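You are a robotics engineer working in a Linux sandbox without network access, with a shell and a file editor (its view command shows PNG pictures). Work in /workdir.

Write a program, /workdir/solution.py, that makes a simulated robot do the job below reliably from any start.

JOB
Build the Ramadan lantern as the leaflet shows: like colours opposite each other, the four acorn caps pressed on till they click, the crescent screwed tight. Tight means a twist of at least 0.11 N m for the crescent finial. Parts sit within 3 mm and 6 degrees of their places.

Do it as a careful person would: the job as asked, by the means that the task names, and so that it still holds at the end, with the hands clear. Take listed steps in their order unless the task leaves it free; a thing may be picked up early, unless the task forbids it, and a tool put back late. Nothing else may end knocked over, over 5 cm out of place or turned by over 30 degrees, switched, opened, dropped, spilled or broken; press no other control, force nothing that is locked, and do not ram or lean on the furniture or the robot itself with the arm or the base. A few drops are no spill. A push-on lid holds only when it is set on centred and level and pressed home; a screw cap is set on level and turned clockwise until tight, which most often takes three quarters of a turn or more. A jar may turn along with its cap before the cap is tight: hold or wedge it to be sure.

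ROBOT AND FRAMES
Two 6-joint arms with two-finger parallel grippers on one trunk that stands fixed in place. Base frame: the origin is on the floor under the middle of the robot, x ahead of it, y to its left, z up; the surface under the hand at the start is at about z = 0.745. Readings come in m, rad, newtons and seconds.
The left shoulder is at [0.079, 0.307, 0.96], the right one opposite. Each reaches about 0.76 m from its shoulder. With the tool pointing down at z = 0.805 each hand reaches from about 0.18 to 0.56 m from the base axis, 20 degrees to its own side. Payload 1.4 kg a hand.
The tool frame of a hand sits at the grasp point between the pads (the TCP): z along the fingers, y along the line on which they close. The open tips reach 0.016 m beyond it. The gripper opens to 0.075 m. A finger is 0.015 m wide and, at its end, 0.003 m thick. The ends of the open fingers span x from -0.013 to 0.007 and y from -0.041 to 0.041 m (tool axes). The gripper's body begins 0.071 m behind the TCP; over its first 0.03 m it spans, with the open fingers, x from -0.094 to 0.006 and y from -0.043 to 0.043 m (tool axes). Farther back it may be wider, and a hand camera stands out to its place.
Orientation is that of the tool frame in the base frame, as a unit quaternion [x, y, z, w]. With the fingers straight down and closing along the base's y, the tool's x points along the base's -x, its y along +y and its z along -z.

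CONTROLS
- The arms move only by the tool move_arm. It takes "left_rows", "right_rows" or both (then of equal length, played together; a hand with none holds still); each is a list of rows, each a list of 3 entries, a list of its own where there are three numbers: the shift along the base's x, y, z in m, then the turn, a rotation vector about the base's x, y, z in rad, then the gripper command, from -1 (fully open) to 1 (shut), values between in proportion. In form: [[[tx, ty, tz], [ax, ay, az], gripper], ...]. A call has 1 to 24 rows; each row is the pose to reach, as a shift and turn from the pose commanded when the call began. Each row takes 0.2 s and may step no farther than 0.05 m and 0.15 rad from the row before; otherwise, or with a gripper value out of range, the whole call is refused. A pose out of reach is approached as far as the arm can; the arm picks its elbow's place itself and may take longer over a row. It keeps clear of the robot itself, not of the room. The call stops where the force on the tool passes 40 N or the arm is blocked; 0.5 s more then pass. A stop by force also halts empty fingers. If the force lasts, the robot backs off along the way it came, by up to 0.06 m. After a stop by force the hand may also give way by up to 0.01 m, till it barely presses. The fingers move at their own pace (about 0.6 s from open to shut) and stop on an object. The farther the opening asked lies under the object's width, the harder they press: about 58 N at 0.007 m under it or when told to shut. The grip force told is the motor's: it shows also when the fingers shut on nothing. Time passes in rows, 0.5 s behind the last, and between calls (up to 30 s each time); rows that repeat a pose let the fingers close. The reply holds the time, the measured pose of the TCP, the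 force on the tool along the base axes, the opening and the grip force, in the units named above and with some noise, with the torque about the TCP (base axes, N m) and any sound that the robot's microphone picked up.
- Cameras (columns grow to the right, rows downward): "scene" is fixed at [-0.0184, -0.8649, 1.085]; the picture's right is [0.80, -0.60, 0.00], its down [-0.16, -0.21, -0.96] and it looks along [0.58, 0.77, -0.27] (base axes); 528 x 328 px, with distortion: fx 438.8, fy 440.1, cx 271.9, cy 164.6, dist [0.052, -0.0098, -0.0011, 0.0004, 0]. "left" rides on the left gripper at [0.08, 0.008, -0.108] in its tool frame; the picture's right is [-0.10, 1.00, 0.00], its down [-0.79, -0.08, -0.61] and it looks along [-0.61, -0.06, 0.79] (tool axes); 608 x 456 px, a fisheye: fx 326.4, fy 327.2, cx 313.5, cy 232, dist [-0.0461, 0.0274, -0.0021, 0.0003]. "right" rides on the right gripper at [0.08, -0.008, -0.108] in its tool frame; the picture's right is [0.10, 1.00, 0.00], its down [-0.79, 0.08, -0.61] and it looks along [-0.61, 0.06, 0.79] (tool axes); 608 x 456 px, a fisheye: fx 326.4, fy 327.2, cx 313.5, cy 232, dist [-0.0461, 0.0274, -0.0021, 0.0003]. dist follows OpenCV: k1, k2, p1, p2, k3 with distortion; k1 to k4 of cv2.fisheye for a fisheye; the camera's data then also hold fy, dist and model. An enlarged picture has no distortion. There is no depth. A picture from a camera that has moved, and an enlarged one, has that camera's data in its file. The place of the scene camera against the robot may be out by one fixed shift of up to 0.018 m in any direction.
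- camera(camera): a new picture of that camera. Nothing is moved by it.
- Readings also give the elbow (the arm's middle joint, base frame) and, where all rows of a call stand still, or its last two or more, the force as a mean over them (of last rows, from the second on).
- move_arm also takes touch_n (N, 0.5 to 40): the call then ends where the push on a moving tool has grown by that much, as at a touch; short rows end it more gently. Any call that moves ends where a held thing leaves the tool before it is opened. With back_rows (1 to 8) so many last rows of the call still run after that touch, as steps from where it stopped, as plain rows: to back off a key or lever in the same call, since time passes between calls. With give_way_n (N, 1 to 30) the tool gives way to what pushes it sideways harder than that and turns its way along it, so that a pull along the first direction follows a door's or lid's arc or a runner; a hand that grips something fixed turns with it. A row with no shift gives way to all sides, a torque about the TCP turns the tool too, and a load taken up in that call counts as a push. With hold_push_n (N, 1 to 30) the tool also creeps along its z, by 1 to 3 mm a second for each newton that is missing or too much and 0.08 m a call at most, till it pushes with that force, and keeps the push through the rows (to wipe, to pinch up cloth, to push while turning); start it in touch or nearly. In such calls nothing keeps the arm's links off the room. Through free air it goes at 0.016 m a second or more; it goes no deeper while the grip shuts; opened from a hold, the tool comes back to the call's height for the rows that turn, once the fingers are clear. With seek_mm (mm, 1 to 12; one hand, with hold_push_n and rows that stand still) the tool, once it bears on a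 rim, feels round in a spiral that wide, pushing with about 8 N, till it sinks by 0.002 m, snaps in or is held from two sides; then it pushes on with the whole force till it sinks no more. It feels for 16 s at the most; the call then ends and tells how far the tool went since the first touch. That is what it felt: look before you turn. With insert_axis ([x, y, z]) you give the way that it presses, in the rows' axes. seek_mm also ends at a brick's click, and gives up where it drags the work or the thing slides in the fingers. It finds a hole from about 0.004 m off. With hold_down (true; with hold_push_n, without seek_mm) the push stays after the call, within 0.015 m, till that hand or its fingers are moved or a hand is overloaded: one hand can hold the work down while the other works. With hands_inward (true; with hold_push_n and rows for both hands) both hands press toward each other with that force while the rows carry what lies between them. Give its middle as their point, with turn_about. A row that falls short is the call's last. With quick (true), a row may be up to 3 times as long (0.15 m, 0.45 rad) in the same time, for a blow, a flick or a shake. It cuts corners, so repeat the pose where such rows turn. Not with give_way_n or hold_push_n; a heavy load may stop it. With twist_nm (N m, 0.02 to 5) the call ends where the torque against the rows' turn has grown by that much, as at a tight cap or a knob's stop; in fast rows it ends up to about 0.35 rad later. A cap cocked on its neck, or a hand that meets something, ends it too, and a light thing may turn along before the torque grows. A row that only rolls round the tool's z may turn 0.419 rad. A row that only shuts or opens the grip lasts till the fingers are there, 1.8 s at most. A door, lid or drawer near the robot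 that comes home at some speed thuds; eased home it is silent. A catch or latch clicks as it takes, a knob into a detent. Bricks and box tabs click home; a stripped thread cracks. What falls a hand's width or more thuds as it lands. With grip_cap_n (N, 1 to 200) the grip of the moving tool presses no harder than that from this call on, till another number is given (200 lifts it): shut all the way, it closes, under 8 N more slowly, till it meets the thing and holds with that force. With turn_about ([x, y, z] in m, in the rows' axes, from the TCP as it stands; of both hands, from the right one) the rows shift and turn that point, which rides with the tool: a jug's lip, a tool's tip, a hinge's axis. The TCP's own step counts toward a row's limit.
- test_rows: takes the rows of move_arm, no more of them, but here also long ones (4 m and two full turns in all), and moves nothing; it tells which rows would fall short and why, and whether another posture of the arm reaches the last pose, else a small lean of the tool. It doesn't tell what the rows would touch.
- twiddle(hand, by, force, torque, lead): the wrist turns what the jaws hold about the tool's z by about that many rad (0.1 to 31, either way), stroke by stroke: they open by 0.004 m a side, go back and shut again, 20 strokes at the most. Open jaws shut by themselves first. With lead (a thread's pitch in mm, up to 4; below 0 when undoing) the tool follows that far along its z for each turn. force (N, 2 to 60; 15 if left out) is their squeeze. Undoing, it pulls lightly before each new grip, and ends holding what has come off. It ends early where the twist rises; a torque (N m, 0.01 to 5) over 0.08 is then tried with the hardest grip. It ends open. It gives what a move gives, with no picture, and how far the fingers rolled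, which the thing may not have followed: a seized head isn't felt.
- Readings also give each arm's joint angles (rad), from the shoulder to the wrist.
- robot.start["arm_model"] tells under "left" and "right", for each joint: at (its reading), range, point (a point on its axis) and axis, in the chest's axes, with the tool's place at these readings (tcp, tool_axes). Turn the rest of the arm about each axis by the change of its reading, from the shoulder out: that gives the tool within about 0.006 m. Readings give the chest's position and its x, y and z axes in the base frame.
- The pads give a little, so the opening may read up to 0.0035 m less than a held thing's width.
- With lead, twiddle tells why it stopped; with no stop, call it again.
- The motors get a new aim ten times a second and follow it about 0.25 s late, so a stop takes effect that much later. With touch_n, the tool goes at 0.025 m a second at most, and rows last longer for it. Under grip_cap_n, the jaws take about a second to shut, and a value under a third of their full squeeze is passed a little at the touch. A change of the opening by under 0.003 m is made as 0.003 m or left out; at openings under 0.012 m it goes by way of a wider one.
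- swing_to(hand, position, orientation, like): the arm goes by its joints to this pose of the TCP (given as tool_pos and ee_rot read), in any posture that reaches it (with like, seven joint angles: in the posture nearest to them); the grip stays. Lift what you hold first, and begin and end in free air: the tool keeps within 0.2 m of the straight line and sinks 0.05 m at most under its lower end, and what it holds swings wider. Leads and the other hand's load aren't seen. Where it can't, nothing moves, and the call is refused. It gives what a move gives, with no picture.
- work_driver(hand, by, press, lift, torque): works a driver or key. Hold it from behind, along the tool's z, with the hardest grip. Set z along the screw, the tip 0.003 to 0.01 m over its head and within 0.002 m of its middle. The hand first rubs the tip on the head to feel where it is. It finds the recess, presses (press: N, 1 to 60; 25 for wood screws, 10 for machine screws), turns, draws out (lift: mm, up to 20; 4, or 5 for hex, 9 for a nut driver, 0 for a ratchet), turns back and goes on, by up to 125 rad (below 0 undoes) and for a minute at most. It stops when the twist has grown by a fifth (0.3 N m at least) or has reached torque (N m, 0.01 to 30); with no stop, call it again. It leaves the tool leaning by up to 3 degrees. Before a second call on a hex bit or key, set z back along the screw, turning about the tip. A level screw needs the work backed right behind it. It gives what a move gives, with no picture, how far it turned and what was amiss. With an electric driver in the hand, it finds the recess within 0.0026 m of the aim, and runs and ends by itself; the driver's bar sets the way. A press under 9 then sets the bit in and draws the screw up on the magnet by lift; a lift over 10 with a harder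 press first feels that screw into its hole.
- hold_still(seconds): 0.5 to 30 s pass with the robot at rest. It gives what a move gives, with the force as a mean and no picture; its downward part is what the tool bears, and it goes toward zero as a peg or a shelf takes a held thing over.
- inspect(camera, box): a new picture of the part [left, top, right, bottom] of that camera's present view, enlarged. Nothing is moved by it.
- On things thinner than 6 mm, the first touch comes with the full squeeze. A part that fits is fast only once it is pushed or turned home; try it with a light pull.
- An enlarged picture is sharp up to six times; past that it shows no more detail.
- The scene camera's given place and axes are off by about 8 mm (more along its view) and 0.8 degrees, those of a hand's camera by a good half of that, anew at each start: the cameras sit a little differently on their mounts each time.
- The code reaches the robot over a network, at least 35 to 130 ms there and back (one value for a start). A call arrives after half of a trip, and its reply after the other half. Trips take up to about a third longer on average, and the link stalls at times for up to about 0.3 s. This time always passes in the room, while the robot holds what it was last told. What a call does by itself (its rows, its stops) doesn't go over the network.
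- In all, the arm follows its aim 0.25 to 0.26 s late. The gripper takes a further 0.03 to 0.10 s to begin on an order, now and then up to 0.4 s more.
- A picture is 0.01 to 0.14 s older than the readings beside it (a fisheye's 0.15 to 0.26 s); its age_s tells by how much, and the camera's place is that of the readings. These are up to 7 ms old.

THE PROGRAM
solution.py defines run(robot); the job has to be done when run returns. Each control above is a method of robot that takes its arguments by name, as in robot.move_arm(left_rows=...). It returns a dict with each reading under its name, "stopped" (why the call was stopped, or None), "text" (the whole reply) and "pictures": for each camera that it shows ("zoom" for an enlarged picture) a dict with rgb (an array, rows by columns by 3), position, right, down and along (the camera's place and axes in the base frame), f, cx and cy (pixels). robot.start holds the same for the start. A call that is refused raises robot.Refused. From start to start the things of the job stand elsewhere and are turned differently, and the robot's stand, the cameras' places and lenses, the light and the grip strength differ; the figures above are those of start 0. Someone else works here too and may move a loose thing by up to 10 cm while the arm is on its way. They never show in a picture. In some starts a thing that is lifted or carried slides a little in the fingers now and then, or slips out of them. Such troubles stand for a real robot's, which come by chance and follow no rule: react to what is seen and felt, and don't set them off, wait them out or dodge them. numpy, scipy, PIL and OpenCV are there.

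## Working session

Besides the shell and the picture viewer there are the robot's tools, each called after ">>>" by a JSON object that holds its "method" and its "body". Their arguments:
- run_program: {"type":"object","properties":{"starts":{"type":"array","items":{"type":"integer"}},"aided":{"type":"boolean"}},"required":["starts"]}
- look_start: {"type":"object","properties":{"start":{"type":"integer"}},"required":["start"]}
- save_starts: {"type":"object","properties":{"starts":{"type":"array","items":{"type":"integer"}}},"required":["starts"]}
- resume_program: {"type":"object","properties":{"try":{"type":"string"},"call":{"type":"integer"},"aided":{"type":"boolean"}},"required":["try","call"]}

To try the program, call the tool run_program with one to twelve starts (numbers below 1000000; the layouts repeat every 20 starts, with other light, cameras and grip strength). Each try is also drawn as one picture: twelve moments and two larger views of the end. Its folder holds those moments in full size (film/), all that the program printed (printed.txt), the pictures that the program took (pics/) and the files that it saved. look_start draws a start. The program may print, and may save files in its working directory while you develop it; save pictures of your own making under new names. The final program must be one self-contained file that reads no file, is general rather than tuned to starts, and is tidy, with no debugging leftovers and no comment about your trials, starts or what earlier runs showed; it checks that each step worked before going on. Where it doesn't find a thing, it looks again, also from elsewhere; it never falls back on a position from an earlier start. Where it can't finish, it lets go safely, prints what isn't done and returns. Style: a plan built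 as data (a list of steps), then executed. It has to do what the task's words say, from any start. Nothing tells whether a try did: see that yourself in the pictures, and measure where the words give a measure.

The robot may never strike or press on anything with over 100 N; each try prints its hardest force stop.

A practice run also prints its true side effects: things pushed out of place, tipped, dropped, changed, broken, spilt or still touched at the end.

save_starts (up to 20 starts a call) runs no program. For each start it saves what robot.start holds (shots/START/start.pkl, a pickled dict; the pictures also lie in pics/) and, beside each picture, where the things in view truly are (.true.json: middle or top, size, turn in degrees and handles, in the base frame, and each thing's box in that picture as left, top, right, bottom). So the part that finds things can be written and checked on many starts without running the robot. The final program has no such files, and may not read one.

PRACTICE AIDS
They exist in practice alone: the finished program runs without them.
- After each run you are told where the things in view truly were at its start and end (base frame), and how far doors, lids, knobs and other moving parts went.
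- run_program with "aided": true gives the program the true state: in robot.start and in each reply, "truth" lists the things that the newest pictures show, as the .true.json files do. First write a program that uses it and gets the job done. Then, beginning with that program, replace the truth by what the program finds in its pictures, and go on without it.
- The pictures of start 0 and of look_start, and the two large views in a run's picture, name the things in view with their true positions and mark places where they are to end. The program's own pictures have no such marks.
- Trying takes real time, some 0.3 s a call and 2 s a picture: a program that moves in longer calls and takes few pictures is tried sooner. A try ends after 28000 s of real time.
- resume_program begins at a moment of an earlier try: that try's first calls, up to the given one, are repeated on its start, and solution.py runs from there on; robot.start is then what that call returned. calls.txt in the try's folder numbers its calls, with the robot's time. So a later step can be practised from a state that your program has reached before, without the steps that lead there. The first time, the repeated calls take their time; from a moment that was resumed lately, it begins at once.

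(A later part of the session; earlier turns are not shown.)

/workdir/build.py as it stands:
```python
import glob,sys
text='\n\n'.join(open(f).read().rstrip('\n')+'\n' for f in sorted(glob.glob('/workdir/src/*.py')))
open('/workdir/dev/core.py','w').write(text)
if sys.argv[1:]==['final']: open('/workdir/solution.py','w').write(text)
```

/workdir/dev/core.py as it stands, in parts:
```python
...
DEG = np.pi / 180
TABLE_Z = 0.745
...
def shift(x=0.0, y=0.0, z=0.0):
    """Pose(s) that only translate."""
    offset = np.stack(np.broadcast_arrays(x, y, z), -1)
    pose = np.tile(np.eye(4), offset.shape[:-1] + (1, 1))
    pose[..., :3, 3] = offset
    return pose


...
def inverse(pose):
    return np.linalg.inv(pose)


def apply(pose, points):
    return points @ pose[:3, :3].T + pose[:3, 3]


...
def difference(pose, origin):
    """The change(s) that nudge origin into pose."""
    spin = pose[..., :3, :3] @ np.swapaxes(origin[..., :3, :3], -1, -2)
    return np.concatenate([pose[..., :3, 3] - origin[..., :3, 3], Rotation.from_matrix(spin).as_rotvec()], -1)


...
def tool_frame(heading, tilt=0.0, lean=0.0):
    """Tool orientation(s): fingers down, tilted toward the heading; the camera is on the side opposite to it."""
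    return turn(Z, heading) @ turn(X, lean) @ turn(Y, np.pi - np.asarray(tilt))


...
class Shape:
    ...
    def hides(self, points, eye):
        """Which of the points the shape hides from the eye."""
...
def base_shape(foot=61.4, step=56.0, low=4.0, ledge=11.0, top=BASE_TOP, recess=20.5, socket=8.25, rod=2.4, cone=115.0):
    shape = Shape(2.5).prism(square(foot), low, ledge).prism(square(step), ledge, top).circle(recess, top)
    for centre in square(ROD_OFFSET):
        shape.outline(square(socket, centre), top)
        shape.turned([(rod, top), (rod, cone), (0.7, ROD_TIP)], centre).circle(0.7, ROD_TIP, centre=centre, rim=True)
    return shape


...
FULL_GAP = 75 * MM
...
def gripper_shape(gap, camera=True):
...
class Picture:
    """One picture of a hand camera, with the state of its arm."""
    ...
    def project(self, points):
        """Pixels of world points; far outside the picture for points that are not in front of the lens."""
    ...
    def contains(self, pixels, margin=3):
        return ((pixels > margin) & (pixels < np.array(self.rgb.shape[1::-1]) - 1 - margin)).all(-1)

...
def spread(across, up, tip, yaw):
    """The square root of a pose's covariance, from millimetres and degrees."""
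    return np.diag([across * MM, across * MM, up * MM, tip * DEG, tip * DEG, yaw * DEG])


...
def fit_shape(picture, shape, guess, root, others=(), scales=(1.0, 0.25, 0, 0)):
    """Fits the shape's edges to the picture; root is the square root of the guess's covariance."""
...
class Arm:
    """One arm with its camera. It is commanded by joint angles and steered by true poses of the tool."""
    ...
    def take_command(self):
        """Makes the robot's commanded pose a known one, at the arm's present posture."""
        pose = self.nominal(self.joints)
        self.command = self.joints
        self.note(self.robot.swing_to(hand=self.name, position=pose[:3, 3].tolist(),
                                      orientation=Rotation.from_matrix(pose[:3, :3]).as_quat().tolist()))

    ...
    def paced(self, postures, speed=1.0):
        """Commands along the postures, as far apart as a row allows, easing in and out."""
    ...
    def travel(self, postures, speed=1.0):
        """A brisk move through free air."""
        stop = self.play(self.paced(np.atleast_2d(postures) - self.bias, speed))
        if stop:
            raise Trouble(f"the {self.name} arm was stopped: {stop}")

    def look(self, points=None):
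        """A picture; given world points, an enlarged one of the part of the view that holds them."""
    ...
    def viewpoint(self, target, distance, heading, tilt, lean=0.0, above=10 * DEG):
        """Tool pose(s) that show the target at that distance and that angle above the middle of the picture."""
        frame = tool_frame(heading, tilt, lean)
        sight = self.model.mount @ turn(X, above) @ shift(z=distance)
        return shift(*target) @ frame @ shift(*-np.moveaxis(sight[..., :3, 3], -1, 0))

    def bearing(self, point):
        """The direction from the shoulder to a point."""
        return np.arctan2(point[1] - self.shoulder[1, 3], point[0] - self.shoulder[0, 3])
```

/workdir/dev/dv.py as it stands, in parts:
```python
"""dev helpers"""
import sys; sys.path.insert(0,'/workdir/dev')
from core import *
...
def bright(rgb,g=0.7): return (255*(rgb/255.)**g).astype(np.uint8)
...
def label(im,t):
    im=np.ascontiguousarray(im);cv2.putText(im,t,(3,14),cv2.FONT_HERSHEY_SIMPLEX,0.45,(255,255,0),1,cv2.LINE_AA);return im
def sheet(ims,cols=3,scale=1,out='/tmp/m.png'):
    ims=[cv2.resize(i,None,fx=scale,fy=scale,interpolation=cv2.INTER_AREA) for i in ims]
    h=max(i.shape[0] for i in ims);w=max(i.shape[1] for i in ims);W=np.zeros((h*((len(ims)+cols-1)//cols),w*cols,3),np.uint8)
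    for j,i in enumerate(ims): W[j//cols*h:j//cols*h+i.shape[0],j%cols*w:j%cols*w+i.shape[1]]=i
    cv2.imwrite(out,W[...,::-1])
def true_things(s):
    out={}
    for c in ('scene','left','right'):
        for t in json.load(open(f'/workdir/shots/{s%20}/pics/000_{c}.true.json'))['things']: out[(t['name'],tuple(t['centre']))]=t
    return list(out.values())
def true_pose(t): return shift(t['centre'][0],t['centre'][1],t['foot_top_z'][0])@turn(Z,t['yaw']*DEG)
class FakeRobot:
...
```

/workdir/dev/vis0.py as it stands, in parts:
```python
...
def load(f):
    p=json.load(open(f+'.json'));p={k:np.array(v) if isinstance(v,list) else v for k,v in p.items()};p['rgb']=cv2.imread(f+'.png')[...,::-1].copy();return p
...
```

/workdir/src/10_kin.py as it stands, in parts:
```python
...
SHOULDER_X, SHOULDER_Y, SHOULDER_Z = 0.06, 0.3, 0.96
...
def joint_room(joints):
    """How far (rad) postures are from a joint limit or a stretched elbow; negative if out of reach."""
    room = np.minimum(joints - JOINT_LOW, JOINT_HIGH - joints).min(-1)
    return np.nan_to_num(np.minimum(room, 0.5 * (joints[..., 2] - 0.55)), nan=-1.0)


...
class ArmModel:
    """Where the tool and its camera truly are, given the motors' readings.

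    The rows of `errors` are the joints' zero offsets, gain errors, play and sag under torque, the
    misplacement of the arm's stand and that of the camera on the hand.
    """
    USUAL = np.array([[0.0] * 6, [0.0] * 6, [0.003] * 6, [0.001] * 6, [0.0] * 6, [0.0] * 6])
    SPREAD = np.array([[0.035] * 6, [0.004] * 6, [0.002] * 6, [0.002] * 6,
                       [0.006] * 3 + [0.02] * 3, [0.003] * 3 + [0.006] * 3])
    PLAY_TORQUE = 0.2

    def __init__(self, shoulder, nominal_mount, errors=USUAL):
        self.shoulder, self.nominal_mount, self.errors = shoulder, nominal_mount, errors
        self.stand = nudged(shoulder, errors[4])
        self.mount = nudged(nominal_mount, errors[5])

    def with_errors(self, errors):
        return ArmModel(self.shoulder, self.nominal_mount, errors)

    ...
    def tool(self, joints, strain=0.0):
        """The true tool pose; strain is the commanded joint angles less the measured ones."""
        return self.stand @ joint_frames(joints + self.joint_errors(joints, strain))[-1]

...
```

View /tmp/m.png

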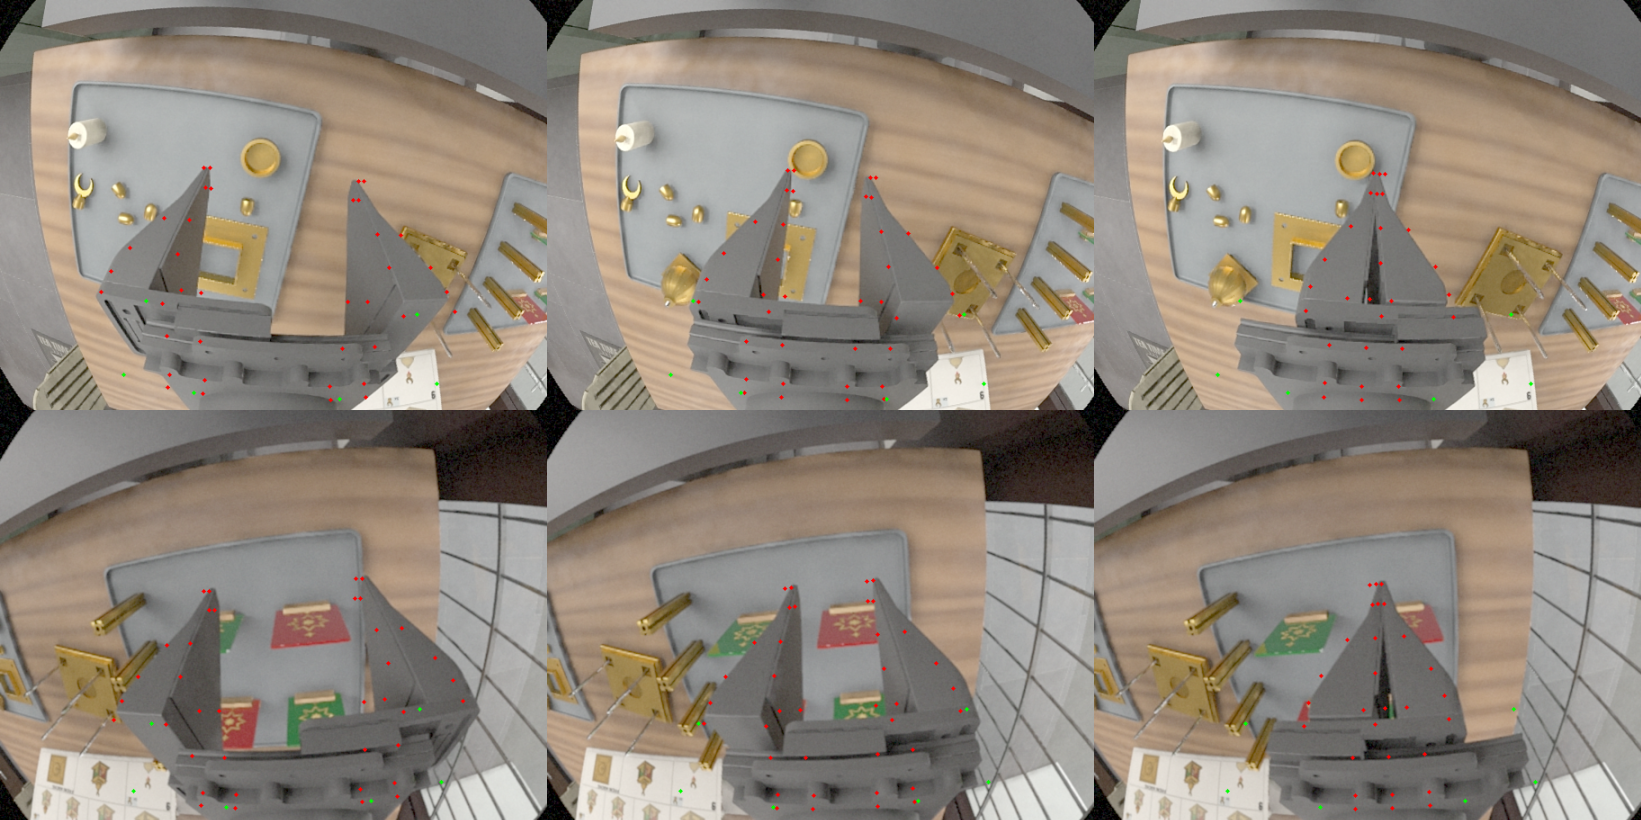

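```bash
cd /workdir; sed -i 's/\[0.006\] \* 3 + \[0.02\] \* 3, \[0.003\]/[0.025, 0.025, 0.006, 0.02, 0.02, 0.04], [0.003]/' src/10_kin.py
cat > src/50_calib.py <<'EOF'
# ---------------------------------------------------------------------------- calibration

VIEW_NOISE = spread(0.25, 0.25, 0.08, 0.08) ** 2


class Calibration:
    """Works out an arm's errors from many sightings of the lantern's base, which stands still and level."""

    def __init__(self, arm, base):
        self.arm, self.base = arm, base
        self.values = np.zeros(36)
        self.covariance = np.eye(36)
        self.sightings = []

    def model(self, values):
        return self.arm.model.with_errors(ArmModel.USUAL + ArmModel.SPREAD * values.reshape(6, 6))

    def misses(self, joints, strains, seen):
        """How far from its place the model puts the base in each view, and how that changes with the errors."""
        rows = []
        for values in self.values + np.vstack([np.zeros(36), 1e-3 * np.eye(36)]):
            model = self.model(values)
            rows.append(difference(model.tool(joints, strains) @ model.mount @ seen, self.base))
        return rows[0], np.stack([(row - rows[0]) / 1e-3 for row in rows[1:]], -1)

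    def doubts(self, joints):
        """Covariances of the base's pose as it will appear from these postures."""
        seen = inverse(self.arm.model.tool(joints) @ self.arm.model.mount) @ self.base
        slopes = self.misses(joints, 0.0, seen)[1]
        return slopes @ self.covariance @ np.swapaxes(slopes, 1, 2) + VIEW_NOISE

    def add(self, picture, fit):
        """Takes in one more sighting and returns how many of all agree with the new model."""
        weight = np.linalg.cholesky(np.linalg.inv(4 * fit.covariance + VIEW_NOISE)).T
        self.sightings.append((picture.joints, picture.strain, inverse(picture.camera) @ fit.pose, weight))
        joints, strains, seen, weights = map(np.array, zip(*self.sightings))
        for attempt in range(4):
            misses, slopes = self.misses(joints, strains, seen)
            misses, slopes = (weights @ misses[..., None])[..., 0], weights @ slopes
            squares = (misses ** 2).sum(1)
            trust = np.sqrt(1 / (1 + (attempt > 0) * squares / 30))
            misses, slopes = (misses * trust[:, None]).ravel(), (slopes * trust[:, None, None]).reshape(-1, 36)
            self.covariance = np.linalg.inv(slopes.T @ slopes + np.eye(36))
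            self.values = self.values - self.covariance @ (slopes.T @ misses + self.values)
        self.arm.model = self.model(self.values)
        return int((squares < 30).sum())
EOF
python3 build.py
cat > solution.py <<'EOF'
import sys; sys.path.insert(0,'/workdir/dev')
from dv import *
BASE=base_shape()
def survey_poses(arm):
    out=[]
    for az,r,tilt,hd in [(-40,.30,5,0),(-25,.47,18,0),(10,.47,20,0),(0,.27,0,0),(45,.30,8,0),(42,.47,20,0),(25,.40,12,45),(10,.38,5,-70)]:
        a=arm.side*az*DEG
        out.append(shift(SHOULDER_X+r*np.cos(a),arm.shoulder[1,3]+r*np.sin(a),1.02)@tool_frame(a+arm.side*hd*DEG,tilt*DEG))
    return np.array(out)
def run(robot):
    arms=[Arm(robot,h) for h in ('right','left')];log={'survey':[],'cal':[],'start':robot.start}
    base=true_pose([t for t in true_things(int(__import__('os').getcwd().split('start')[-1].split('_')[0])) if 'base' in t['name']][0])
    for a in arms: a.take_command()
    park=lambda a:a.travel(a.model.joints(shift(.2,-.5*a.side,1.02)@tool_frame(-a.side*55*DEG)))
    for a in arms[::-1]: park(a)
    rng=np.random.default_rng(0)
    for a in arms:
        a.gap=0.012
        for q in a.model.joints(survey_poses(a)):
            if joint_room(q)<0.02: print('skip',q);continue
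            a.travel(q);p=a.look();log['survey'].append((a.name,p.shot,p.joints,p.strain,a.width))
        a.gap=FULL_GAP
        cal=Calibration(a,base);n=3000;c=base[:3,3]+[0,0,.03]
        P=a.viewpoint(c,rng.uniform(.22,.34,n),a.bearing(c)+rng.uniform(-110,110,n)*DEG,rng.uniform(-25,55,n)*DEG,rng.uniform(-35,35,n)*DEG,rng.uniform(8,22,n)*DEG)
        Q=a.model.joints(P);G=gripper_shape(FULL_GAP).corners;W=G@np.swapaxes(P[:,:3,:3],1,2)+P[:,None,:3,3]
        ok=(joint_room(Q)>0.1)&(W[...,2].min(1)>TABLE_Z+0.165)&(W[...,0].max(1)<c[0]+0.13)&(W[...,0].min(1)>0.15)&(np.abs(Q[:,4])<1.0)
        Q=Q[ok][:200];print(ok.sum())
        for i in range(18):
            D=cal.doubts(Q);gain=np.linalg.slogdet(D)[1]-1.0*np.abs(Q-a.joints).max(1);k=gain.argmax()
            if i>=10: k=rng.integers(len(Q))
            path=a.paced(Q[k][None]);W=G@np.swapaxes(a.model.tool(path)[:,:3,:3],1,2)+a.model.tool(path)[:,None,:3,3];dip=TABLE_Z+0.15-W[...,2].min()
            if dip>0:
                mid=a.model.joints(shift(z=dip+.02)@a.model.tool((Q[k]+a.command)/2));print('dip',dip)
                a.travel([mid,Q[k]])
            else: a.travel(Q[k])
            if np.abs(a.command-a.joints).max()>0.04: print('strain',a.command-a.joints,a.reply['text'][:300]);a.take_command()
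            p=a.look(apply(base,np.vstack([BASE.corners+[d,0,0] for d in(-.015,.015)])))
            f=fit_shape(p,BASE,base,np.linalg.cholesky(D[k]+VIEW_NOISE*4))
            good=cal.add(p,f) if f.quality>0.45 else -1
            e=difference(f.pose,base)
            log['cal'].append((a.name,p.shot,p.joints,p.strain,a.width,inverse(p.camera)@f.pose,f))
            print(a.name[0],i,round(f.quality,2),good,np.round(e[:3]*1e3,1),np.round(e[3:]/DEG,2),round(a.reply['t']),file=open('log.txt','a'))
            Q=np.delete(Q,k,0)
        log[a.name]=a.model.errors
        a.travel(a.model.joints(survey_poses(a)[3]));park(a)
    log['base']=base
    pickle.dump(log,open('log.pkl','wb'))
EOF
```

```text
(no output)
```

>>> {"method": "run_program", "body": {"starts": [1]}}

```text
start 1: the program ran to its end; ended at 168 s after 106 calls; force stops 0; side effects: balcony door sash1 is still touched; picture: runs/013_start1/film.png
truly, at the start (base frame, m): brass lantern base middle [0.461, 0.01, 0.805], turned -74.0 degrees; grooved pillar middle [0.345, 0.216, 0.797], turned -90.0 degrees; grooved pillar middle [0.409, 0.215, 0.797], turned -90.0 degrees; grooved pillar middle [0.473, 0.215, 0.797], turned -90.0 degrees; grooved pillar middle [0.537, 0.214, 0.797], turned -90.0 degrees; red glass pane middle [0.382, 0.415, 0.794], turned -90.0 degrees; green glass pane middle [0.381, 0.31, 0.794], turned -90.0 degrees; green glass pane middle [0.502, 0.414, 0.794], turned -90.0 degrees; red glass pane middle [0.501, 0.309, 0.794], turned -90.0 degrees; candle holder middle [0.366, -0.148, 0.759], turned -14.0 degrees; battery candle middle [0.356, -0.225, 0.781], turned -42.0 degrees; lantern top plate middle [0.472, -0.184, 0.758], turned -84.0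 degrees; lantern dome middle [0.529, -0.288, 0.786], turned 150.0 degrees; acorn cap middle [0.366, -0.373, 0.757], turned -140.0 degrees; acorn cap middle [0.409, -0.271, 0.757], turned 149.0 degrees; acorn cap middle [0.498, -0.385, 0.757], turned -5.0 degrees
truly, at the end (base frame, m): brass lantern base middle [0.461, 0.01, 0.805], turned -74.0 degrees; grooved pillar middle [0.345, 0.216, 0.797], turned -90.0 degrees; grooved pillar middle [0.409, 0.215, 0.797], turned -90.0 degrees; grooved pillar middle [0.473, 0.215, 0.797], turned -90.0 degrees; grooved pillar middle [0.537, 0.214, 0.797], turned -90.0 degrees; red glass pane middle [0.382, 0.415, 0.794], turned -90.0 degrees; green glass pane middle [0.381, 0.31, 0.794], turned -90.0 degrees; green glass pane middle [0.502, 0.414, 0.794], turned -90.0 degrees; red glass pane middle [0.501, 0.309, 0.794], turned -90.0 degrees; candle holder middle [0.366, -0.148, 0.759], turned -14.0 degrees; battery candle middle [0.356, -0.225, 0.781], turned -42.0 degrees; lantern top plate middle [0.472, -0.184, 0.758], turned -84.0 degrees; lantern dome middle [0.529, -0.288, 0.786], turned 150.0 degrees; acorn cap middle [0.366, -0.373, 0.757], turned -140.0 degrees; acorn cap middle [0.409, -0.271, 0.757], turned 149.0 degrees; acorn cap middle [0.498, -0.385, 0.757], turned -5.0 degrees
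skip [-0.436  0.877  0.345  1.582  0.     0.   ]
skip [0.104 0.489 1.015 1.583 0.079 1.15 ]
123
skip [ 0.436  0.877  0.345  1.582 -0.    -0.   ]
skip [-0.104  0.489  1.015  1.583 -0.079 -1.15 ]
107
```

View /workdir/runs/013_start1/film.png

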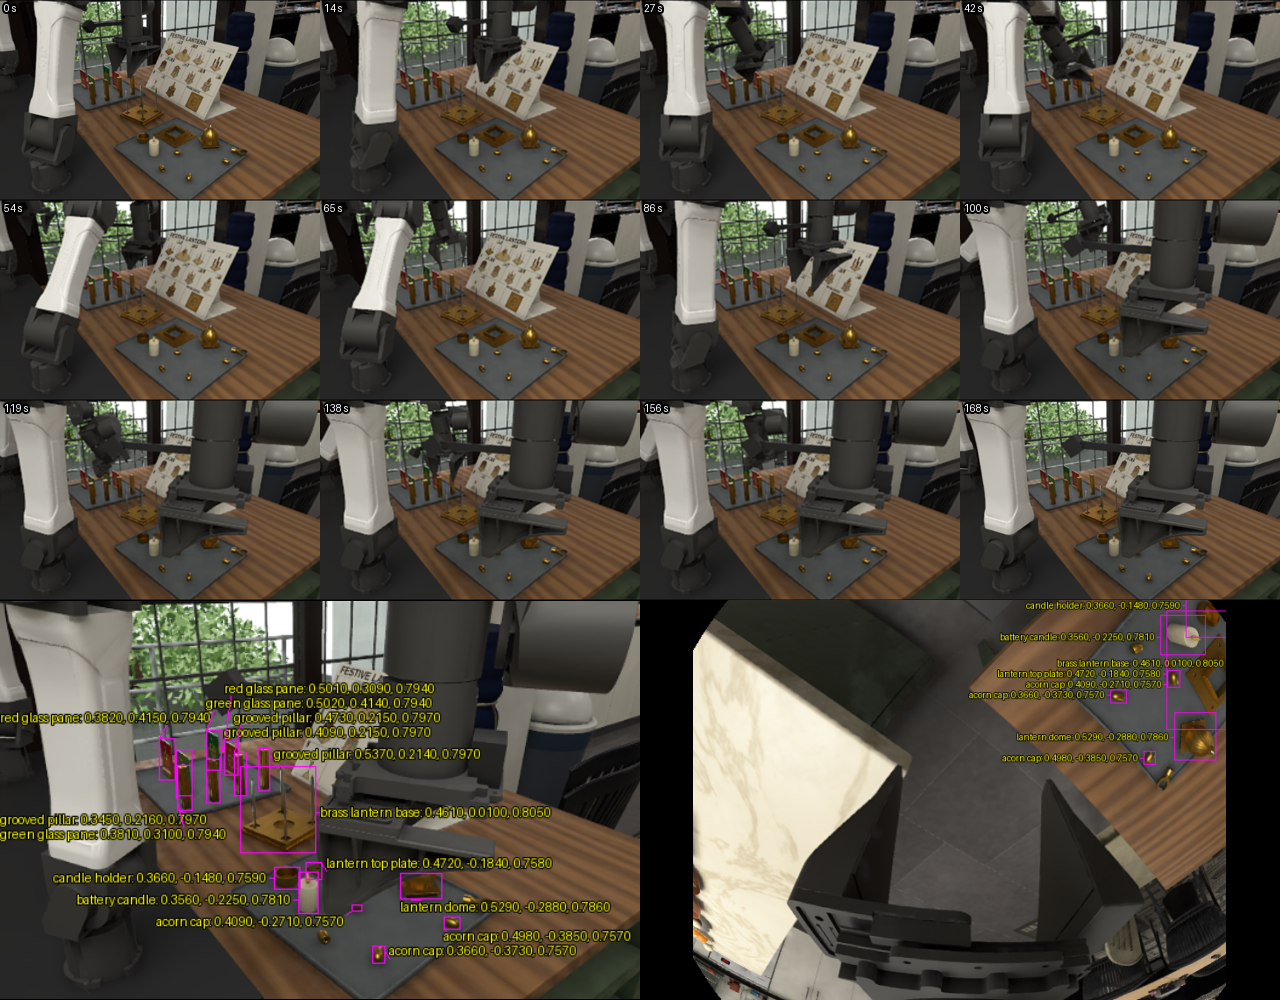

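```bash
cd /workdir; cat runs/013_start1/log.txt | paste - - ; ls runs/013_start1 runs/013_start1/film
```

```text
r 0 0.78 1 [-6.9 11.1 -0.4] [ 2.09  1.88 -4.9 ] 22	r 1 0.77 2 [3.1 6.2 5.7] [ 2.38 -0.68  0.16] 27
r 2 0.78 3 [4.1 1.1 0.1] [ 0.24 -0.49 -0.1 ] 29	r 3 0.7 4 [-1.2 -0.4 -0.6] [0.17 0.02 0.1 ] 34
r 4 0.76 5 [0.7 0.3 0.6] [ 0.04  0.05 -0.06] 37	r 5 0.76 6 [-0.8 -0.9 -0.3] [-0.24  0.09  0.03] 39
r 6 0.69 7 [-0.4 -0.2 -0.1] [0.01 0.03 0.01] 42	r 7 0.79 8 [ 1.  -0.2  0.4] [ 0.04 -0.12 -0.05] 47
r 8 0.8 9 [-0.1  0.4 -0.4] [-0.01 -0.05  0.08] 50	r 9 0.72 10 [-1.  -0.2 -0.8] [-0.01  0.11  0.06] 52
r 10 0.79 11 [ 0.   0.5 -0.2] [ 0.14 -0.09  0.02] 54	r 11 0.75 12 [ 0.  -0.7  0.4] [-0.01 -0.03 -0.11] 61
r 12 0.7 13 [-0.2 -0.9 -0.3] [-0.14 -0.05 -0.01] 65	r 13 0.82 14 [-0.  -0.  -0.1] [-0.    0.01  0.04] 69
r 14 0.67 15 [ 0.2 -0.  -0.8] [-0.1  -0.02 -0.03] 73	r 15 0.7 16 [ 0.1 -0.4  0.2] [-0.11 -0.01  0.04] 76
r 16 0.74 17 [0.8 0.  0.2] [ 0.09 -0.04 -0.12] 80	r 17 0.76 18 [-0.1  0.3  0.4] [ 0.15  0.18 -0.11] 84
l 0 0.72 1 [-4.2 -7.3 -0.2] [-2.28  0.88  0.92] 104	l 1 0.75 2 [-6.5 -3.9 -0.5] [-0.54  0.34  0.06] 108
l 2 0.77 3 [-1.2 -0.2  0.2] [ 0.07  0.07 -0.08] 111	l 3 0.78 4 [ 0.5  0.5 -1.4] [ 0.34 -0.12 -0.16] 113
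l 4 0.74 5 [-0.5  1.7 -0.6] [ 0.36 -0.03 -0.08] 120	l 5 0.71 6 [-1.8  1.1  0.5] [0.08 0.39 0.04] 123
l 6 0.72 7 [-0.2  0.3  0.6] [-0.12 -0.23  0.02] 126	l 7 0.72 8 [ 0.5  0.8 -0.6] [0.06 0.11 0.27] 128
l 8 0.74 9 [ 1.  -1.4  0. ] [-0.14  0.01  0.07] 130	l 9 0.72 10 [ 0.5  0.3 -0.5] [ 0.33 -0.15  0.11] 133
l 10 0.75 11 [-0.3  1.3 -0.5] [0.17 0.13 0.13] 138	l 11 0.71 12 [-0.4 -0.5 -0.2] [-0.08  0.03  0.06] 142
l 12 0.68 13 [-0.3  0.5 -0. ] [-0.04  0.1  -0.03] 144	l 13 0.72 14 [-0.2  0.1  0.1] [0.04 0.03 0.06] 146
l 14 0.75 15 [ 0.2 -0.7 -0.2] [-0.03  0.02 -0.05] 150	l 15 0.77 16 [-0.4  0.5 -0.6] [0.2  0.06 0.05] 156
l 16 0.76 17 [ 0.3 -0.2 -0.2] [ 0.13  0.01 -0.06] 157	l 17 0.78 18 [-0.   0.2 -0.6] [0.06 0.06 0.02] 162
runs/013_start1:
calls.txt
film
film.png
log.pkl
log.txt
pics
printed.txt
solution.py

runs/013_start1/film:
00_0s.png
01_14s.png
02_27s.png
03_42s.png
04_54s.png
05_65s.png
06_86s.png
07_100s.png
08_119s.png
09_138s.png
10_156s.png
11_168s.png
```

```bash
cd /workdir
cat > /tmp/a3.py <<'EOF'
import sys; sys.path.insert(0,'/workdir/dev')
from dv import *
L=pickle.load(open('runs/013_start1/log.pkl','rb'))
sheet([label(bright(e[1]['rgb']),f'{e[0]} {np.round(e[1]["position"],2)}') for e in L['survey']],4,.66)
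EOF
rm -f /tmp/m.png; python3 /tmp/a3.py; grep -n -i "stop\|block\|short" runs/013_start1/calls.txt | head; head -12 runs/013_start1/calls.txt | cut -c1-200
```

```text
1 0.8 s swing_to
2 1.6 s swing_to
3 4.3 s move_arm
4 7.3 s move_arm
5 8.8 s move_arm
6 8.9 s camera
7 11.7 s move_arm
8 11.8 s camera
9 13.9 s move_arm
10 14.0 s camera
11 16.2 s move_arm
12 16.3 s camera
```

View /tmp/m.png

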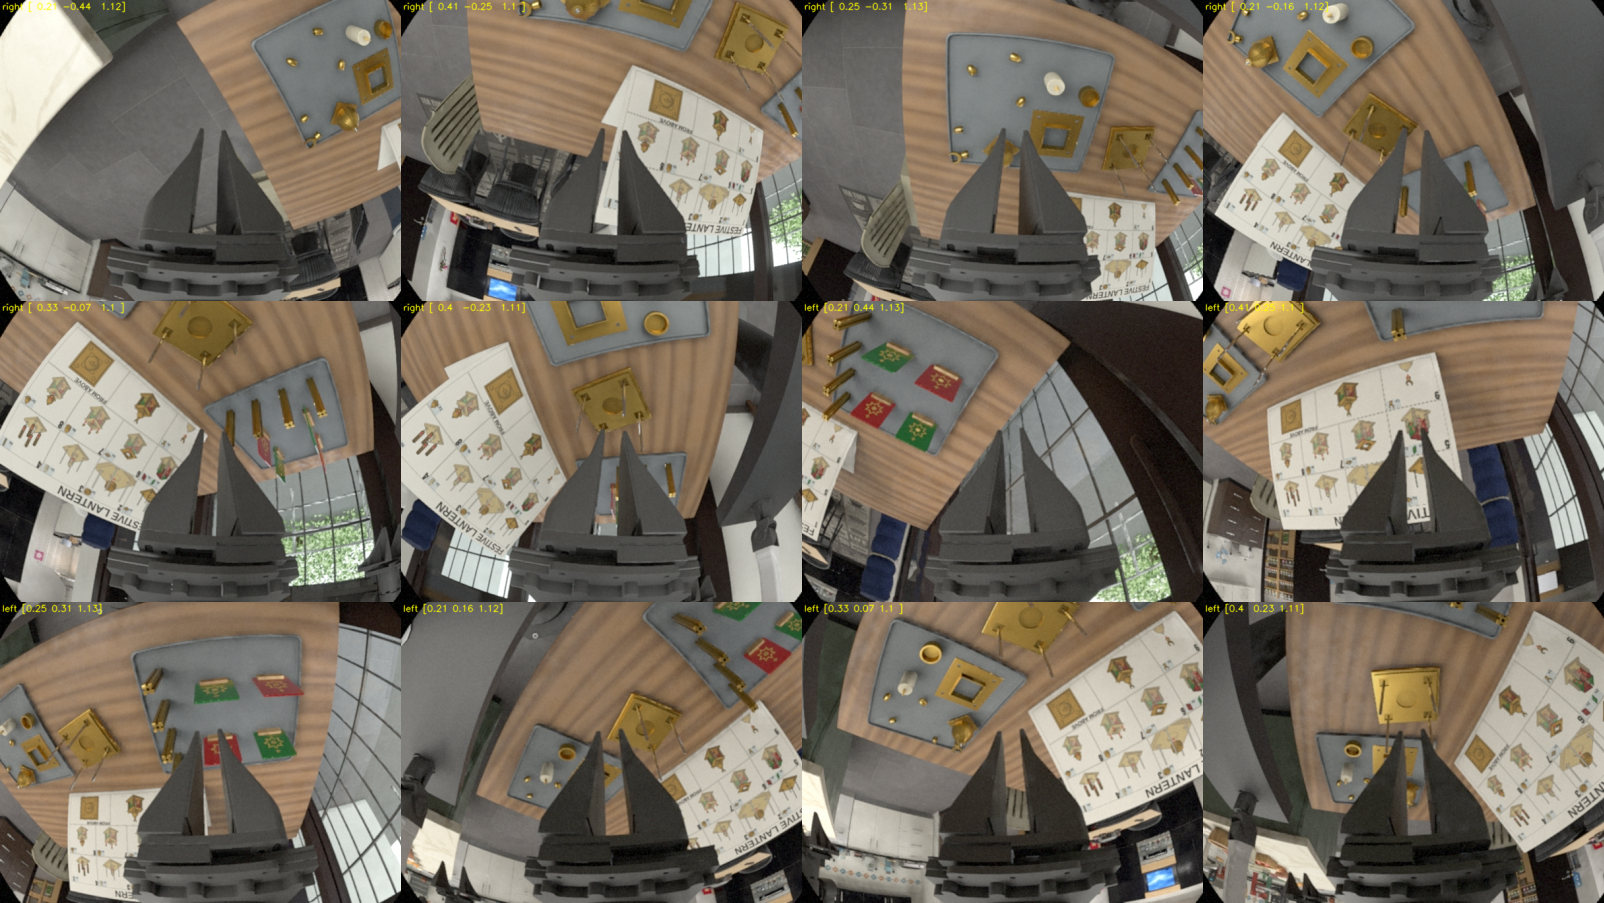

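```bash
cd /workdir; cat > /tmp/a4.py <<'EOF'
import sys; sys.path.insert(0,'/workdir/dev')
from dv import *
r=FakeRobot(1)
V=[(.27,.34,0,0,0),(.40,.35,0,10,0),(.46,.33,70,0,-15),(.45,.16,20,15,0),(.36,.02,45,12,0),(.30,.16,-35,5,0)]
gx,gy=np.meshgrid(np.arange(.2,.75,.04),np.arange(.66,-.67,-.04),indexing='ij');P=np.stack([gx,gy,0*gx+.76],-1).reshape(-1,3);cnt=0
for h in ('right','left'):
    a=Arm(r,h)
    for x,y,hd,t,ln in V:
        M=shift(x,-a.side*y,1.0)@tool_frame(a.side*hd*DEG,t*DEG,a.side*ln*DEG);q=a.model.joints(M)
        W=apply(M,gripper_shape(.01).corners)
        if h=='left': print(q,joint_room(q),W[:,1].max().round(3),W[:,0].max().round(3))
        p=Picture(a.lens,a.model,q,0,.01);uv=p.project(P);L=inverse(p.tool)
        cnt=cnt+(p.contains(uv)&~p.gripper.hides(apply(L,P),apply(L,p.camera[:3,3]))&(np.linalg.norm(P-p.camera[:3,3],axis=1)<.55))
for row in cnt.reshape(gx.shape)[::-1]: print(''.join(str(min(9,c)) for c in row))
EOF
python3 /tmp/a4.py
```

```text
[ 0.156 -0.062  1.792  1.398 -0.     0.156] 0.13779471417439648 0.383 0.364
[0.14  0.278 1.392 1.28  0.024 0.138] 0.25643739932677434 0.393 0.483
[-0.069  0.324  1.376  1.18  -0.107  1.165] 0.35649360624109794 0.437 0.516
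[-0.345  0.495  1.087  1.276  0.001  0.004] 0.26003680850705013 0.238 0.535
[-0.752  0.54   1.015  1.356  0.007  0.033] 0.17984819840521138 0.14 0.446
[-0.436  0.055  1.661  1.366 -0.075 -1.046] 0.1701404619964133 0.246 0.397
0001123232223321221333222323211000
0001333232444434334344443333331100
0112333333445565555665543433332110
1111233334454678778764545433422111
1112344345467777777797646434433111
1122335334469787887878644335333211
1222224544689999888999954454322222
2222234434478999999998844344322222
2222334445567899999987755344332222
2222334445567779999777765444332222
2111223344466677998766644433221112
1112223344444567897655544433222111
1112223334444445555455444333222111
1112223334444334224434444333222111
```

```bash
cd /workdir; python3 - <<'EOF'
s=open('solution.py').read()
a=s.index('def survey_poses');b=s.index('def run')
s=s[:a]+'''V=[(.27,.34,0,0,0),(.40,.35,0,10,0),(.46,.33,70,0,-15),(.45,.16,20,15,0),(.30,.16,-35,5,0),(.36,.02,45,12,0)]
def survey_poses(a): return np.array([shift(x,-a.side*y,1.0)@tool_frame(a.side*hd*DEG,t*DEG,a.side*ln*DEG) for x,y,hd,t,ln in V])
'''+s[b:]
s=s.replace("shift(.2,-.5*a.side,1.02)@tool_frame(-a.side*55*DEG)","shift(.23,-.34*a.side,1.0)@tool_frame(0)").replace("for a in arms[::-1]: park(a)","park(arms[1])").replace("range(18)","range(13)").replace("a.travel(a.model.joints(survey_poses(a)[3]));park(a)","a.travel(a.model.joints(survey_poses(a)[4]));park(a)").replace(";print(ok.sum())","").replace("&(np.abs(Q[:,4])<1.0)","&(np.abs(Q[:,4])<1.0)&(np.abs(W[...,1]-c[1]).max(1)<.4)")
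open('solution.py','w').write(s)
EOF
```

```text
(no output)
```

>>> {"method": "run_program", "body": {"starts": [0,2,7,8,13,17]}}

```text
start 0: the program ran to its end; ended at 133 s after 83 calls; force stops 0; side effects: none; picture: runs/014_start0/film.png
truly, at the start (base frame, m): brass lantern base middle [0.446, -0.078, 0.805], turned -113.0 degrees; grooved pillar middle [0.349, 0.107, 0.797], turned -90.0 degrees; grooved pillar middle [0.413, 0.107, 0.797], turned -90.0 degrees; grooved pillar middle [0.477, 0.107, 0.797], turned -90.0 degrees; grooved pillar middle [0.541, 0.107, 0.797], turned -90.0 degrees; red glass pane middle [0.385, 0.307, 0.794], turned -90.0 degrees; green glass pane middle [0.385, 0.202, 0.794], turned -90.0 degrees; green glass pane middle [0.505, 0.307, 0.794], turned -90.0 degrees; red glass pane middle [0.505, 0.202, 0.794], turned -90.0 degrees; candle holder middle [0.436, -0.394, 0.759], turned 167.0 degrees; battery candle middle [0.374, -0.35, 0.781], turned 69.0 degrees; lantern top plate middle [0.487, -0.303, 0.758], turned -90.0 degrees; lantern dome middle [0.541, -0.486, 0.786], turned -128.0 degrees; acorn cap middle [0.313, -0.367, 0.757], turned 33.0 degrees; acorn cap middle [0.354, -0.397, 0.757], turned 136.0 degrees; acorn cap middle [0.611, -0.35, 0.752], turned 13.0 degrees
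truly, at the end (base frame, m): brass lantern base middle [0.446, -0.078, 0.805], turned -113.0 degrees; grooved pillar middle [0.349, 0.107, 0.797], turned -90.0 degrees; grooved pillar middle [0.413, 0.107, 0.797], turned -90.0 degrees; grooved pillar middle [0.477, 0.107, 0.797], turned -90.0 degrees; grooved pillar middle [0.541, 0.107, 0.797], turned -90.0 degrees; red glass pane middle [0.385, 0.307, 0.794], turned -90.0 degrees; green glass pane middle [0.385, 0.202, 0.794], turned -90.0 degrees; green glass pane middle [0.505, 0.307, 0.794], turned -90.0 degrees; red glass pane middle [0.505, 0.202, 0.794], turned -90.0 degrees; candle holder middle [0.436, -0.394, 0.759], turned 167.0 degrees; battery candle middle [0.374, -0.35, 0.781], turned 69.0 degrees; lantern top plate middle [0.487, -0.303, 0.758], turned -90.0 degrees; lantern dome middle [0.541, -0.486, 0.786], turned -128.0 degrees; acorn cap middle [0.313, -0.367, 0.757], turned 33.0 degrees; acorn cap middle [0.354, -0.397, 0.757], turned 136.0 degrees; acorn cap middle [0.611, -0.35, 0.752], turned 13.0 degrees

start 2: the program ran to its end; ended at 140 s after 85 calls; force stops 0; side effects: none; picture: runs/014_start2/film.png
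truly, at the start (base frame, m): brass lantern base middle [0.485, 0.102, 0.805], turned -65.0 degrees; grooved pillar middle [0.391, 0.317, 0.797], turned -93.0 degrees; grooved pillar middle [0.455, 0.314, 0.797], turned -93.0 degrees; grooved pillar middle [0.518, 0.31, 0.797], turned -93.0 degrees; grooved pillar middle [0.582, 0.307, 0.797], turned -93.0 degrees; red glass pane middle [0.438, 0.515, 0.794], turned -93.0 degrees; green glass pane middle [0.432, 0.41, 0.794], turned -93.0 degrees; green glass pane middle [0.557, 0.508, 0.794], turned -93.0 degrees; red glass pane middle [0.552, 0.404, 0.794], turned -93.0 degrees; candle holder middle [0.439, -0.145, 0.759], turned -31.0 degrees; battery candle middle [0.372, -0.166, 0.781], turned -64.0 degrees; lantern top plate middle [0.545, -0.093, 0.758], turned -90.0 degrees; lantern dome middle [0.565, -0.208, 0.786], turned -90.0 degrees; acorn cap middle [0.595, -0.284, 0.757], turned 121.0 degrees; acorn cap middle [0.451, -0.085, 0.757], turned 121.0 degrees; acorn cap middle [0.37, -0.301, 0.757], turned -115.0 degrees
truly, at the end (base frame, m): brass lantern base middle [0.485, 0.102, 0.805], turned -65.0 degrees; grooved pillar middle [0.391, 0.317, 0.797], turned -93.0 degrees; grooved pillar middle [0.455, 0.314, 0.797], turned -93.0 degrees; grooved pillar middle [0.518, 0.31, 0.797], turned -93.0 degrees; grooved pillar middle [0.582, 0.307, 0.797], turned -93.0 degrees; red glass pane middle [0.438, 0.515, 0.794], turned -93.0 degrees; green glass pane middle [0.432, 0.41, 0.794], turned -93.0 degrees; green glass pane middle [0.557, 0.508, 0.794], turned -93.0 degrees; red glass pane middle [0.552, 0.404, 0.794], turned -93.0 degrees; candle holder middle [0.439, -0.145, 0.759], turned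 -31.0 degrees; battery candle middle [0.372, -0.166, 0.781], turned -64.0 degrees; lantern top plate middle [0.545, -0.093, 0.758], turned -90.0 degrees; lantern dome middle [0.565, -0.208, 0.786], turned -90.0 degrees; acorn cap middle [0.595, -0.284, 0.757], turned 121.0 degrees; acorn cap middle [0.451, -0.085, 0.757], turned 121.0 degrees; acorn cap middle [0.37, -0.301, 0.757], turned -115.0 degrees
dip 0.00233563177642504
dip 0.013701344319643538

start 7: the program ran to its end; ended at 128 s after 84 calls; force stops 0; side effects: none; picture: runs/014_start7/film.png
truly, at the start (base frame, m): brass lantern base middle [0.384, -0.044, 0.805], turned -104.0 degrees; grooved pillar middle [0.299, 0.161, 0.797], turned -91.0 degrees; grooved pillar middle [0.363, 0.16, 0.797], turned -91.0 degrees; grooved pillar middle [0.427, 0.158, 0.797], turned -91.0 degrees; grooved pillar middle [0.49, 0.157, 0.797], turned -91.0 degrees; red glass pane middle [0.339, 0.36, 0.794], turned -91.0 degrees; green glass pane middle [0.337, 0.255, 0.794], turned -91.0 degrees; green glass pane middle [0.459, 0.358, 0.794], turned -91.0 degrees; red glass pane middle [0.457, 0.253, 0.794], turned -91.0 degrees; candle holder middle [0.289, -0.218, 0.759], turned -115.0 degrees; battery candle middle [0.326, -0.413, 0.781], turned 157.0 degrees; lantern top plate middle [0.408, -0.22, 0.758], turned -87.0 degrees; lantern dome middle [0.47, -0.349, 0.786], turned -87.0 degrees; acorn cap middle [0.408, -0.373, 0.757], turned 81.0 degrees; acorn cap middle [0.406, -0.439, 0.757], turned 90.0 degrees; acorn cap middle [0.483, -0.414, 0.757], turned -82.0 degrees
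truly, at the end (base frame, m): brass lantern base middle [0.384, -0.044, 0.805], turned -104.0 degrees; grooved pillar middle [0.299, 0.161, 0.797], turned -91.0 degrees; grooved pillar middle [0.363, 0.16, 0.797], turned -91.0 degrees; grooved pillar middle [0.427, 0.158, 0.797], turned -91.0 degrees; grooved pillar middle [0.49, 0.157, 0.797], turned -91.0 degrees; red glass pane middle [0.339, 0.36, 0.794], turned -91.0 degrees; green glass pane middle [0.337, 0.255, 0.794], turned -91.0 degrees; green glass pane middle [0.459, 0.358, 0.794], turned -91.0 degrees; red glass pane middle [0.457, 0.253, 0.794], turned -91.0 degrees; candle holder middle [0.289, -0.218, 0.759], turned -115.0 degrees; battery candle middle [0.326, -0.413, 0.781], turned 157.0 degrees; lantern top plate middle [0.408, -0.22, 0.758], turned -87.0 degrees; lantern dome middle [0.47, -0.349, 0.786], turned -87.0 degrees; acorn cap middle [0.408, -0.373, 0.757], turned 81.0 degrees; acorn cap middle [0.406, -0.439, 0.757], turned 90.0 degrees; acorn cap middle [0.483, -0.414, 0.757], turned -82.0 degrees

start 8: the program ran to its end; ended at 127 s after 84 calls; force stops 0; side effects: none; picture: runs/014_start8/film.png
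truly, at the start (base frame, m): brass lantern base middle [0.423, 0.008, 0.805], turned -104.0 degrees; grooved pillar middle [0.299, 0.157, 0.797], turned -90.0 degrees; grooved pillar middle [0.363, 0.157, 0.797], turned -90.0 degrees; grooved pillar middle [0.427, 0.157, 0.797], turned -90.0 degrees; grooved pillar middle [0.491, 0.157, 0.797], turned -90.0 degrees; red glass pane middle [0.335, 0.357, 0.794], turned -90.0 degrees; green glass pane middle [0.335, 0.252, 0.794], turned -90.0 degrees; green glass pane middle [0.455, 0.357, 0.794], turned -90.0 degrees; red glass pane middle [0.455, 0.252, 0.794], turned -90.0 degrees; candle holder middle [0.29, -0.221, 0.759], turned -94.0 degrees; battery candle middle [0.275, -0.429, 0.781], turned 166.0 degrees; lantern top plate middle [0.422, -0.261, 0.758], turned -94.0 degrees; lantern dome middle [0.468, -0.376, 0.786], turned 48.0 degrees; acorn cap middle [0.368, -0.348, 0.757], turned 160.0 degrees; acorn cap middle [0.348, -0.231, 0.757], turned 3.0 degrees; acorn cap middle [0.384, -0.383, 0.757], turned 138.0 degrees
truly, at the end (base frame, m): brass lantern base middle [0.423, 0.008, 0.805], turned -104.0 degrees; grooved pillar middle [0.299, 0.157, 0.797], turned -90.0 degrees; grooved pillar middle [0.363, 0.157, 0.797], turned -90.0 degrees; grooved pillar middle [0.427, 0.157, 0.797], turned -90.0 degrees; grooved pillar middle [0.491, 0.157, 0.797], turned -90.0 degrees; red glass pane middle [0.335, 0.357, 0.794], turned -90.0 degrees; green glass pane middle [0.335, 0.252, 0.794], turned -90.0 degrees; green glass pane middle [0.455, 0.357, 0.794], turned -90.0 degrees; red glass pane middle [0.455, 0.252, 0.794], turned -90.0 degrees; candle holder middle [0.29, -0.221, 0.759], turned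 -94.0 degrees; battery candle middle [0.275, -0.429, 0.781], turned 166.0 degrees; lantern top plate middle [0.422, -0.261, 0.758], turned -94.0 degrees; lantern dome middle [0.468, -0.376, 0.786], turned 48.0 degrees; acorn cap middle [0.368, -0.348, 0.757], turned 160.0 degrees; acorn cap middle [0.348, -0.231, 0.757], turned 3.0 degrees; acorn cap middle [0.384, -0.383, 0.757], turned 138.0 degrees

start 13: the program ran to its end; ended at 122 s after 83 calls; force stops 0; side effects: none; picture: runs/014_start13/film.png
truly, at the start (base frame, m): brass lantern base middle [0.4, 0.106, 0.805], turned -94.0 degrees; grooved pillar middle [0.302, 0.305, 0.797], turned -89.0 degrees; grooved pillar middle [0.366, 0.307, 0.797], turned -89.0 degrees; grooved pillar middle [0.43, 0.308, 0.797], turned -89.0 degrees; grooved pillar middle [0.494, 0.309, 0.797], turned -89.0 degrees; red glass pane middle [0.333, 0.506, 0.794], turned -89.0 degrees; green glass pane middle [0.336, 0.401, 0.794], turned -89.0 degrees; green glass pane middle [0.453, 0.509, 0.794], turned -89.0 degrees; red glass pane middle [0.456, 0.404, 0.794], turned -89.0 degrees; candle holder middle [0.305, -0.056, 0.759], turned -89.0 degrees; battery candle middle [0.336, -0.158, 0.781], turned 146.0 degrees; lantern top plate middle [0.468, -0.087, 0.758], turned -179.0 degrees; lantern dome middle [0.464, -0.197, 0.786], turned -89.0 degrees; acorn cap middle [0.272, -0.266, 0.757], turned 4.0 degrees; acorn cap middle [0.403, -0.183, 0.757], turned 78.0 degrees; acorn cap middle [0.465, -0.268, 0.757], turned -48.0 degrees
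truly, at the end (base frame, m): brass lantern base middle [0.4, 0.106, 0.805], turned -94.0 degrees; grooved pillar middle [0.302, 0.305, 0.797], turned -89.0 degrees; grooved pillar middle [0.366, 0.307, 0.797], turned -89.0 degrees; grooved pillar middle [0.43, 0.308, 0.797], turned -89.0 degrees; grooved pillar middle [0.494, 0.309, 0.797], turned -89.0 degrees; red glass pane middle [0.333, 0.506, 0.794], turned -89.0 degrees; green glass pane middle [0.336, 0.401, 0.794], turned -89.0 degrees; green glass pane middle [0.453, 0.509, 0.794], turned -89.0 degrees; red glass pane middle [0.456, 0.404, 0.794], turned -89.0 degrees; candle holder middle [0.305, -0.056, 0.759], turned -89.0 degrees; battery candle middle [0.336, -0.158, 0.781], turned 146.0 degrees; lantern top plate middle [0.468, -0.087, 0.758], turned -179.0 degrees; lantern dome middle [0.464, -0.197, 0.786], turned -89.0 degrees; acorn cap middle [0.272, -0.266, 0.757], turned 4.0 degrees; acorn cap middle [0.403, -0.183, 0.757], turned 78.0 degrees; acorn cap middle [0.465, -0.268, 0.757], turned -48.0 degrees
dip 0.007357660914138808

start 17: the program ran to its end; ended at 133 s after 86 calls; force stops 0; side effects: none; picture: runs/014_start17/film.png
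truly, at the start (base frame, m): brass lantern base middle [0.473, 0.092, 0.805], turned -73.0 degrees; grooved pillar middle [0.349, 0.257, 0.797], turned -90.0 degrees; grooved pillar middle [0.413, 0.257, 0.797], turned -90.0 degrees; grooved pillar middle [0.477, 0.257, 0.797], turned -90.0 degrees; grooved pillar middle [0.541, 0.257, 0.797], turned -90.0 degrees; red glass pane middle [0.385, 0.457, 0.794], turned -90.0 degrees; green glass pane middle [0.385, 0.352, 0.794], turned -90.0 degrees; green glass pane middle [0.505, 0.457, 0.794], turned -90.0 degrees; red glass pane middle [0.505, 0.352, 0.794], turned -90.0 degrees; candle holder middle [0.33, -0.256, 0.759], turned 99.0 degrees; battery candle middle [0.611, -0.272, 0.776], turned 72.0 degrees; lantern top plate middle [0.475, -0.154, 0.758], turned -92.0 degrees; lantern dome middle [0.484, -0.256, 0.786], turned -5.0 degrees; acorn cap middle [0.599, -0.318, 0.752], turned 13.0 degrees; acorn cap middle [0.416, -0.335, 0.757], turned -59.0 degrees; acorn cap middle [0.391, -0.234, 0.757], turned -172.0 degrees
truly, at the end (base frame, m): brass lantern base middle [0.473, 0.092, 0.805], turned -73.0 degrees; grooved pillar middle [0.349, 0.257, 0.797], turned -90.0 degrees; grooved pillar middle [0.413, 0.257, 0.797], turned -90.0 degrees; grooved pillar middle [0.477, 0.257, 0.797], turned -90.0 degrees; grooved pillar middle [0.541, 0.257, 0.797], turned -90.0 degrees; red glass pane middle [0.385, 0.457, 0.794], turned -90.0 degrees; green glass pane middle [0.385, 0.352, 0.794], turned -90.0 degrees; green glass pane middle [0.505, 0.457, 0.794], turned -90.0 degrees; red glass pane middle [0.505, 0.352, 0.794], turned -90.0 degrees; candle holder middle [0.33, -0.256, 0.759], turned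 99.0 degrees; battery candle middle [0.611, -0.272, 0.776], turned 72.0 degrees; lantern top plate middle [0.475, -0.154, 0.758], turned -92.0 degrees; lantern dome middle [0.484, -0.256, 0.786], turned -5.0 degrees; acorn cap middle [0.599, -0.318, 0.752], turned 13.0 degrees; acorn cap middle [0.416, -0.335, 0.757], turned -59.0 degrees; acorn cap middle [0.391, -0.234, 0.757], turned -172.0 degrees
dip 0.012489467664755782
```

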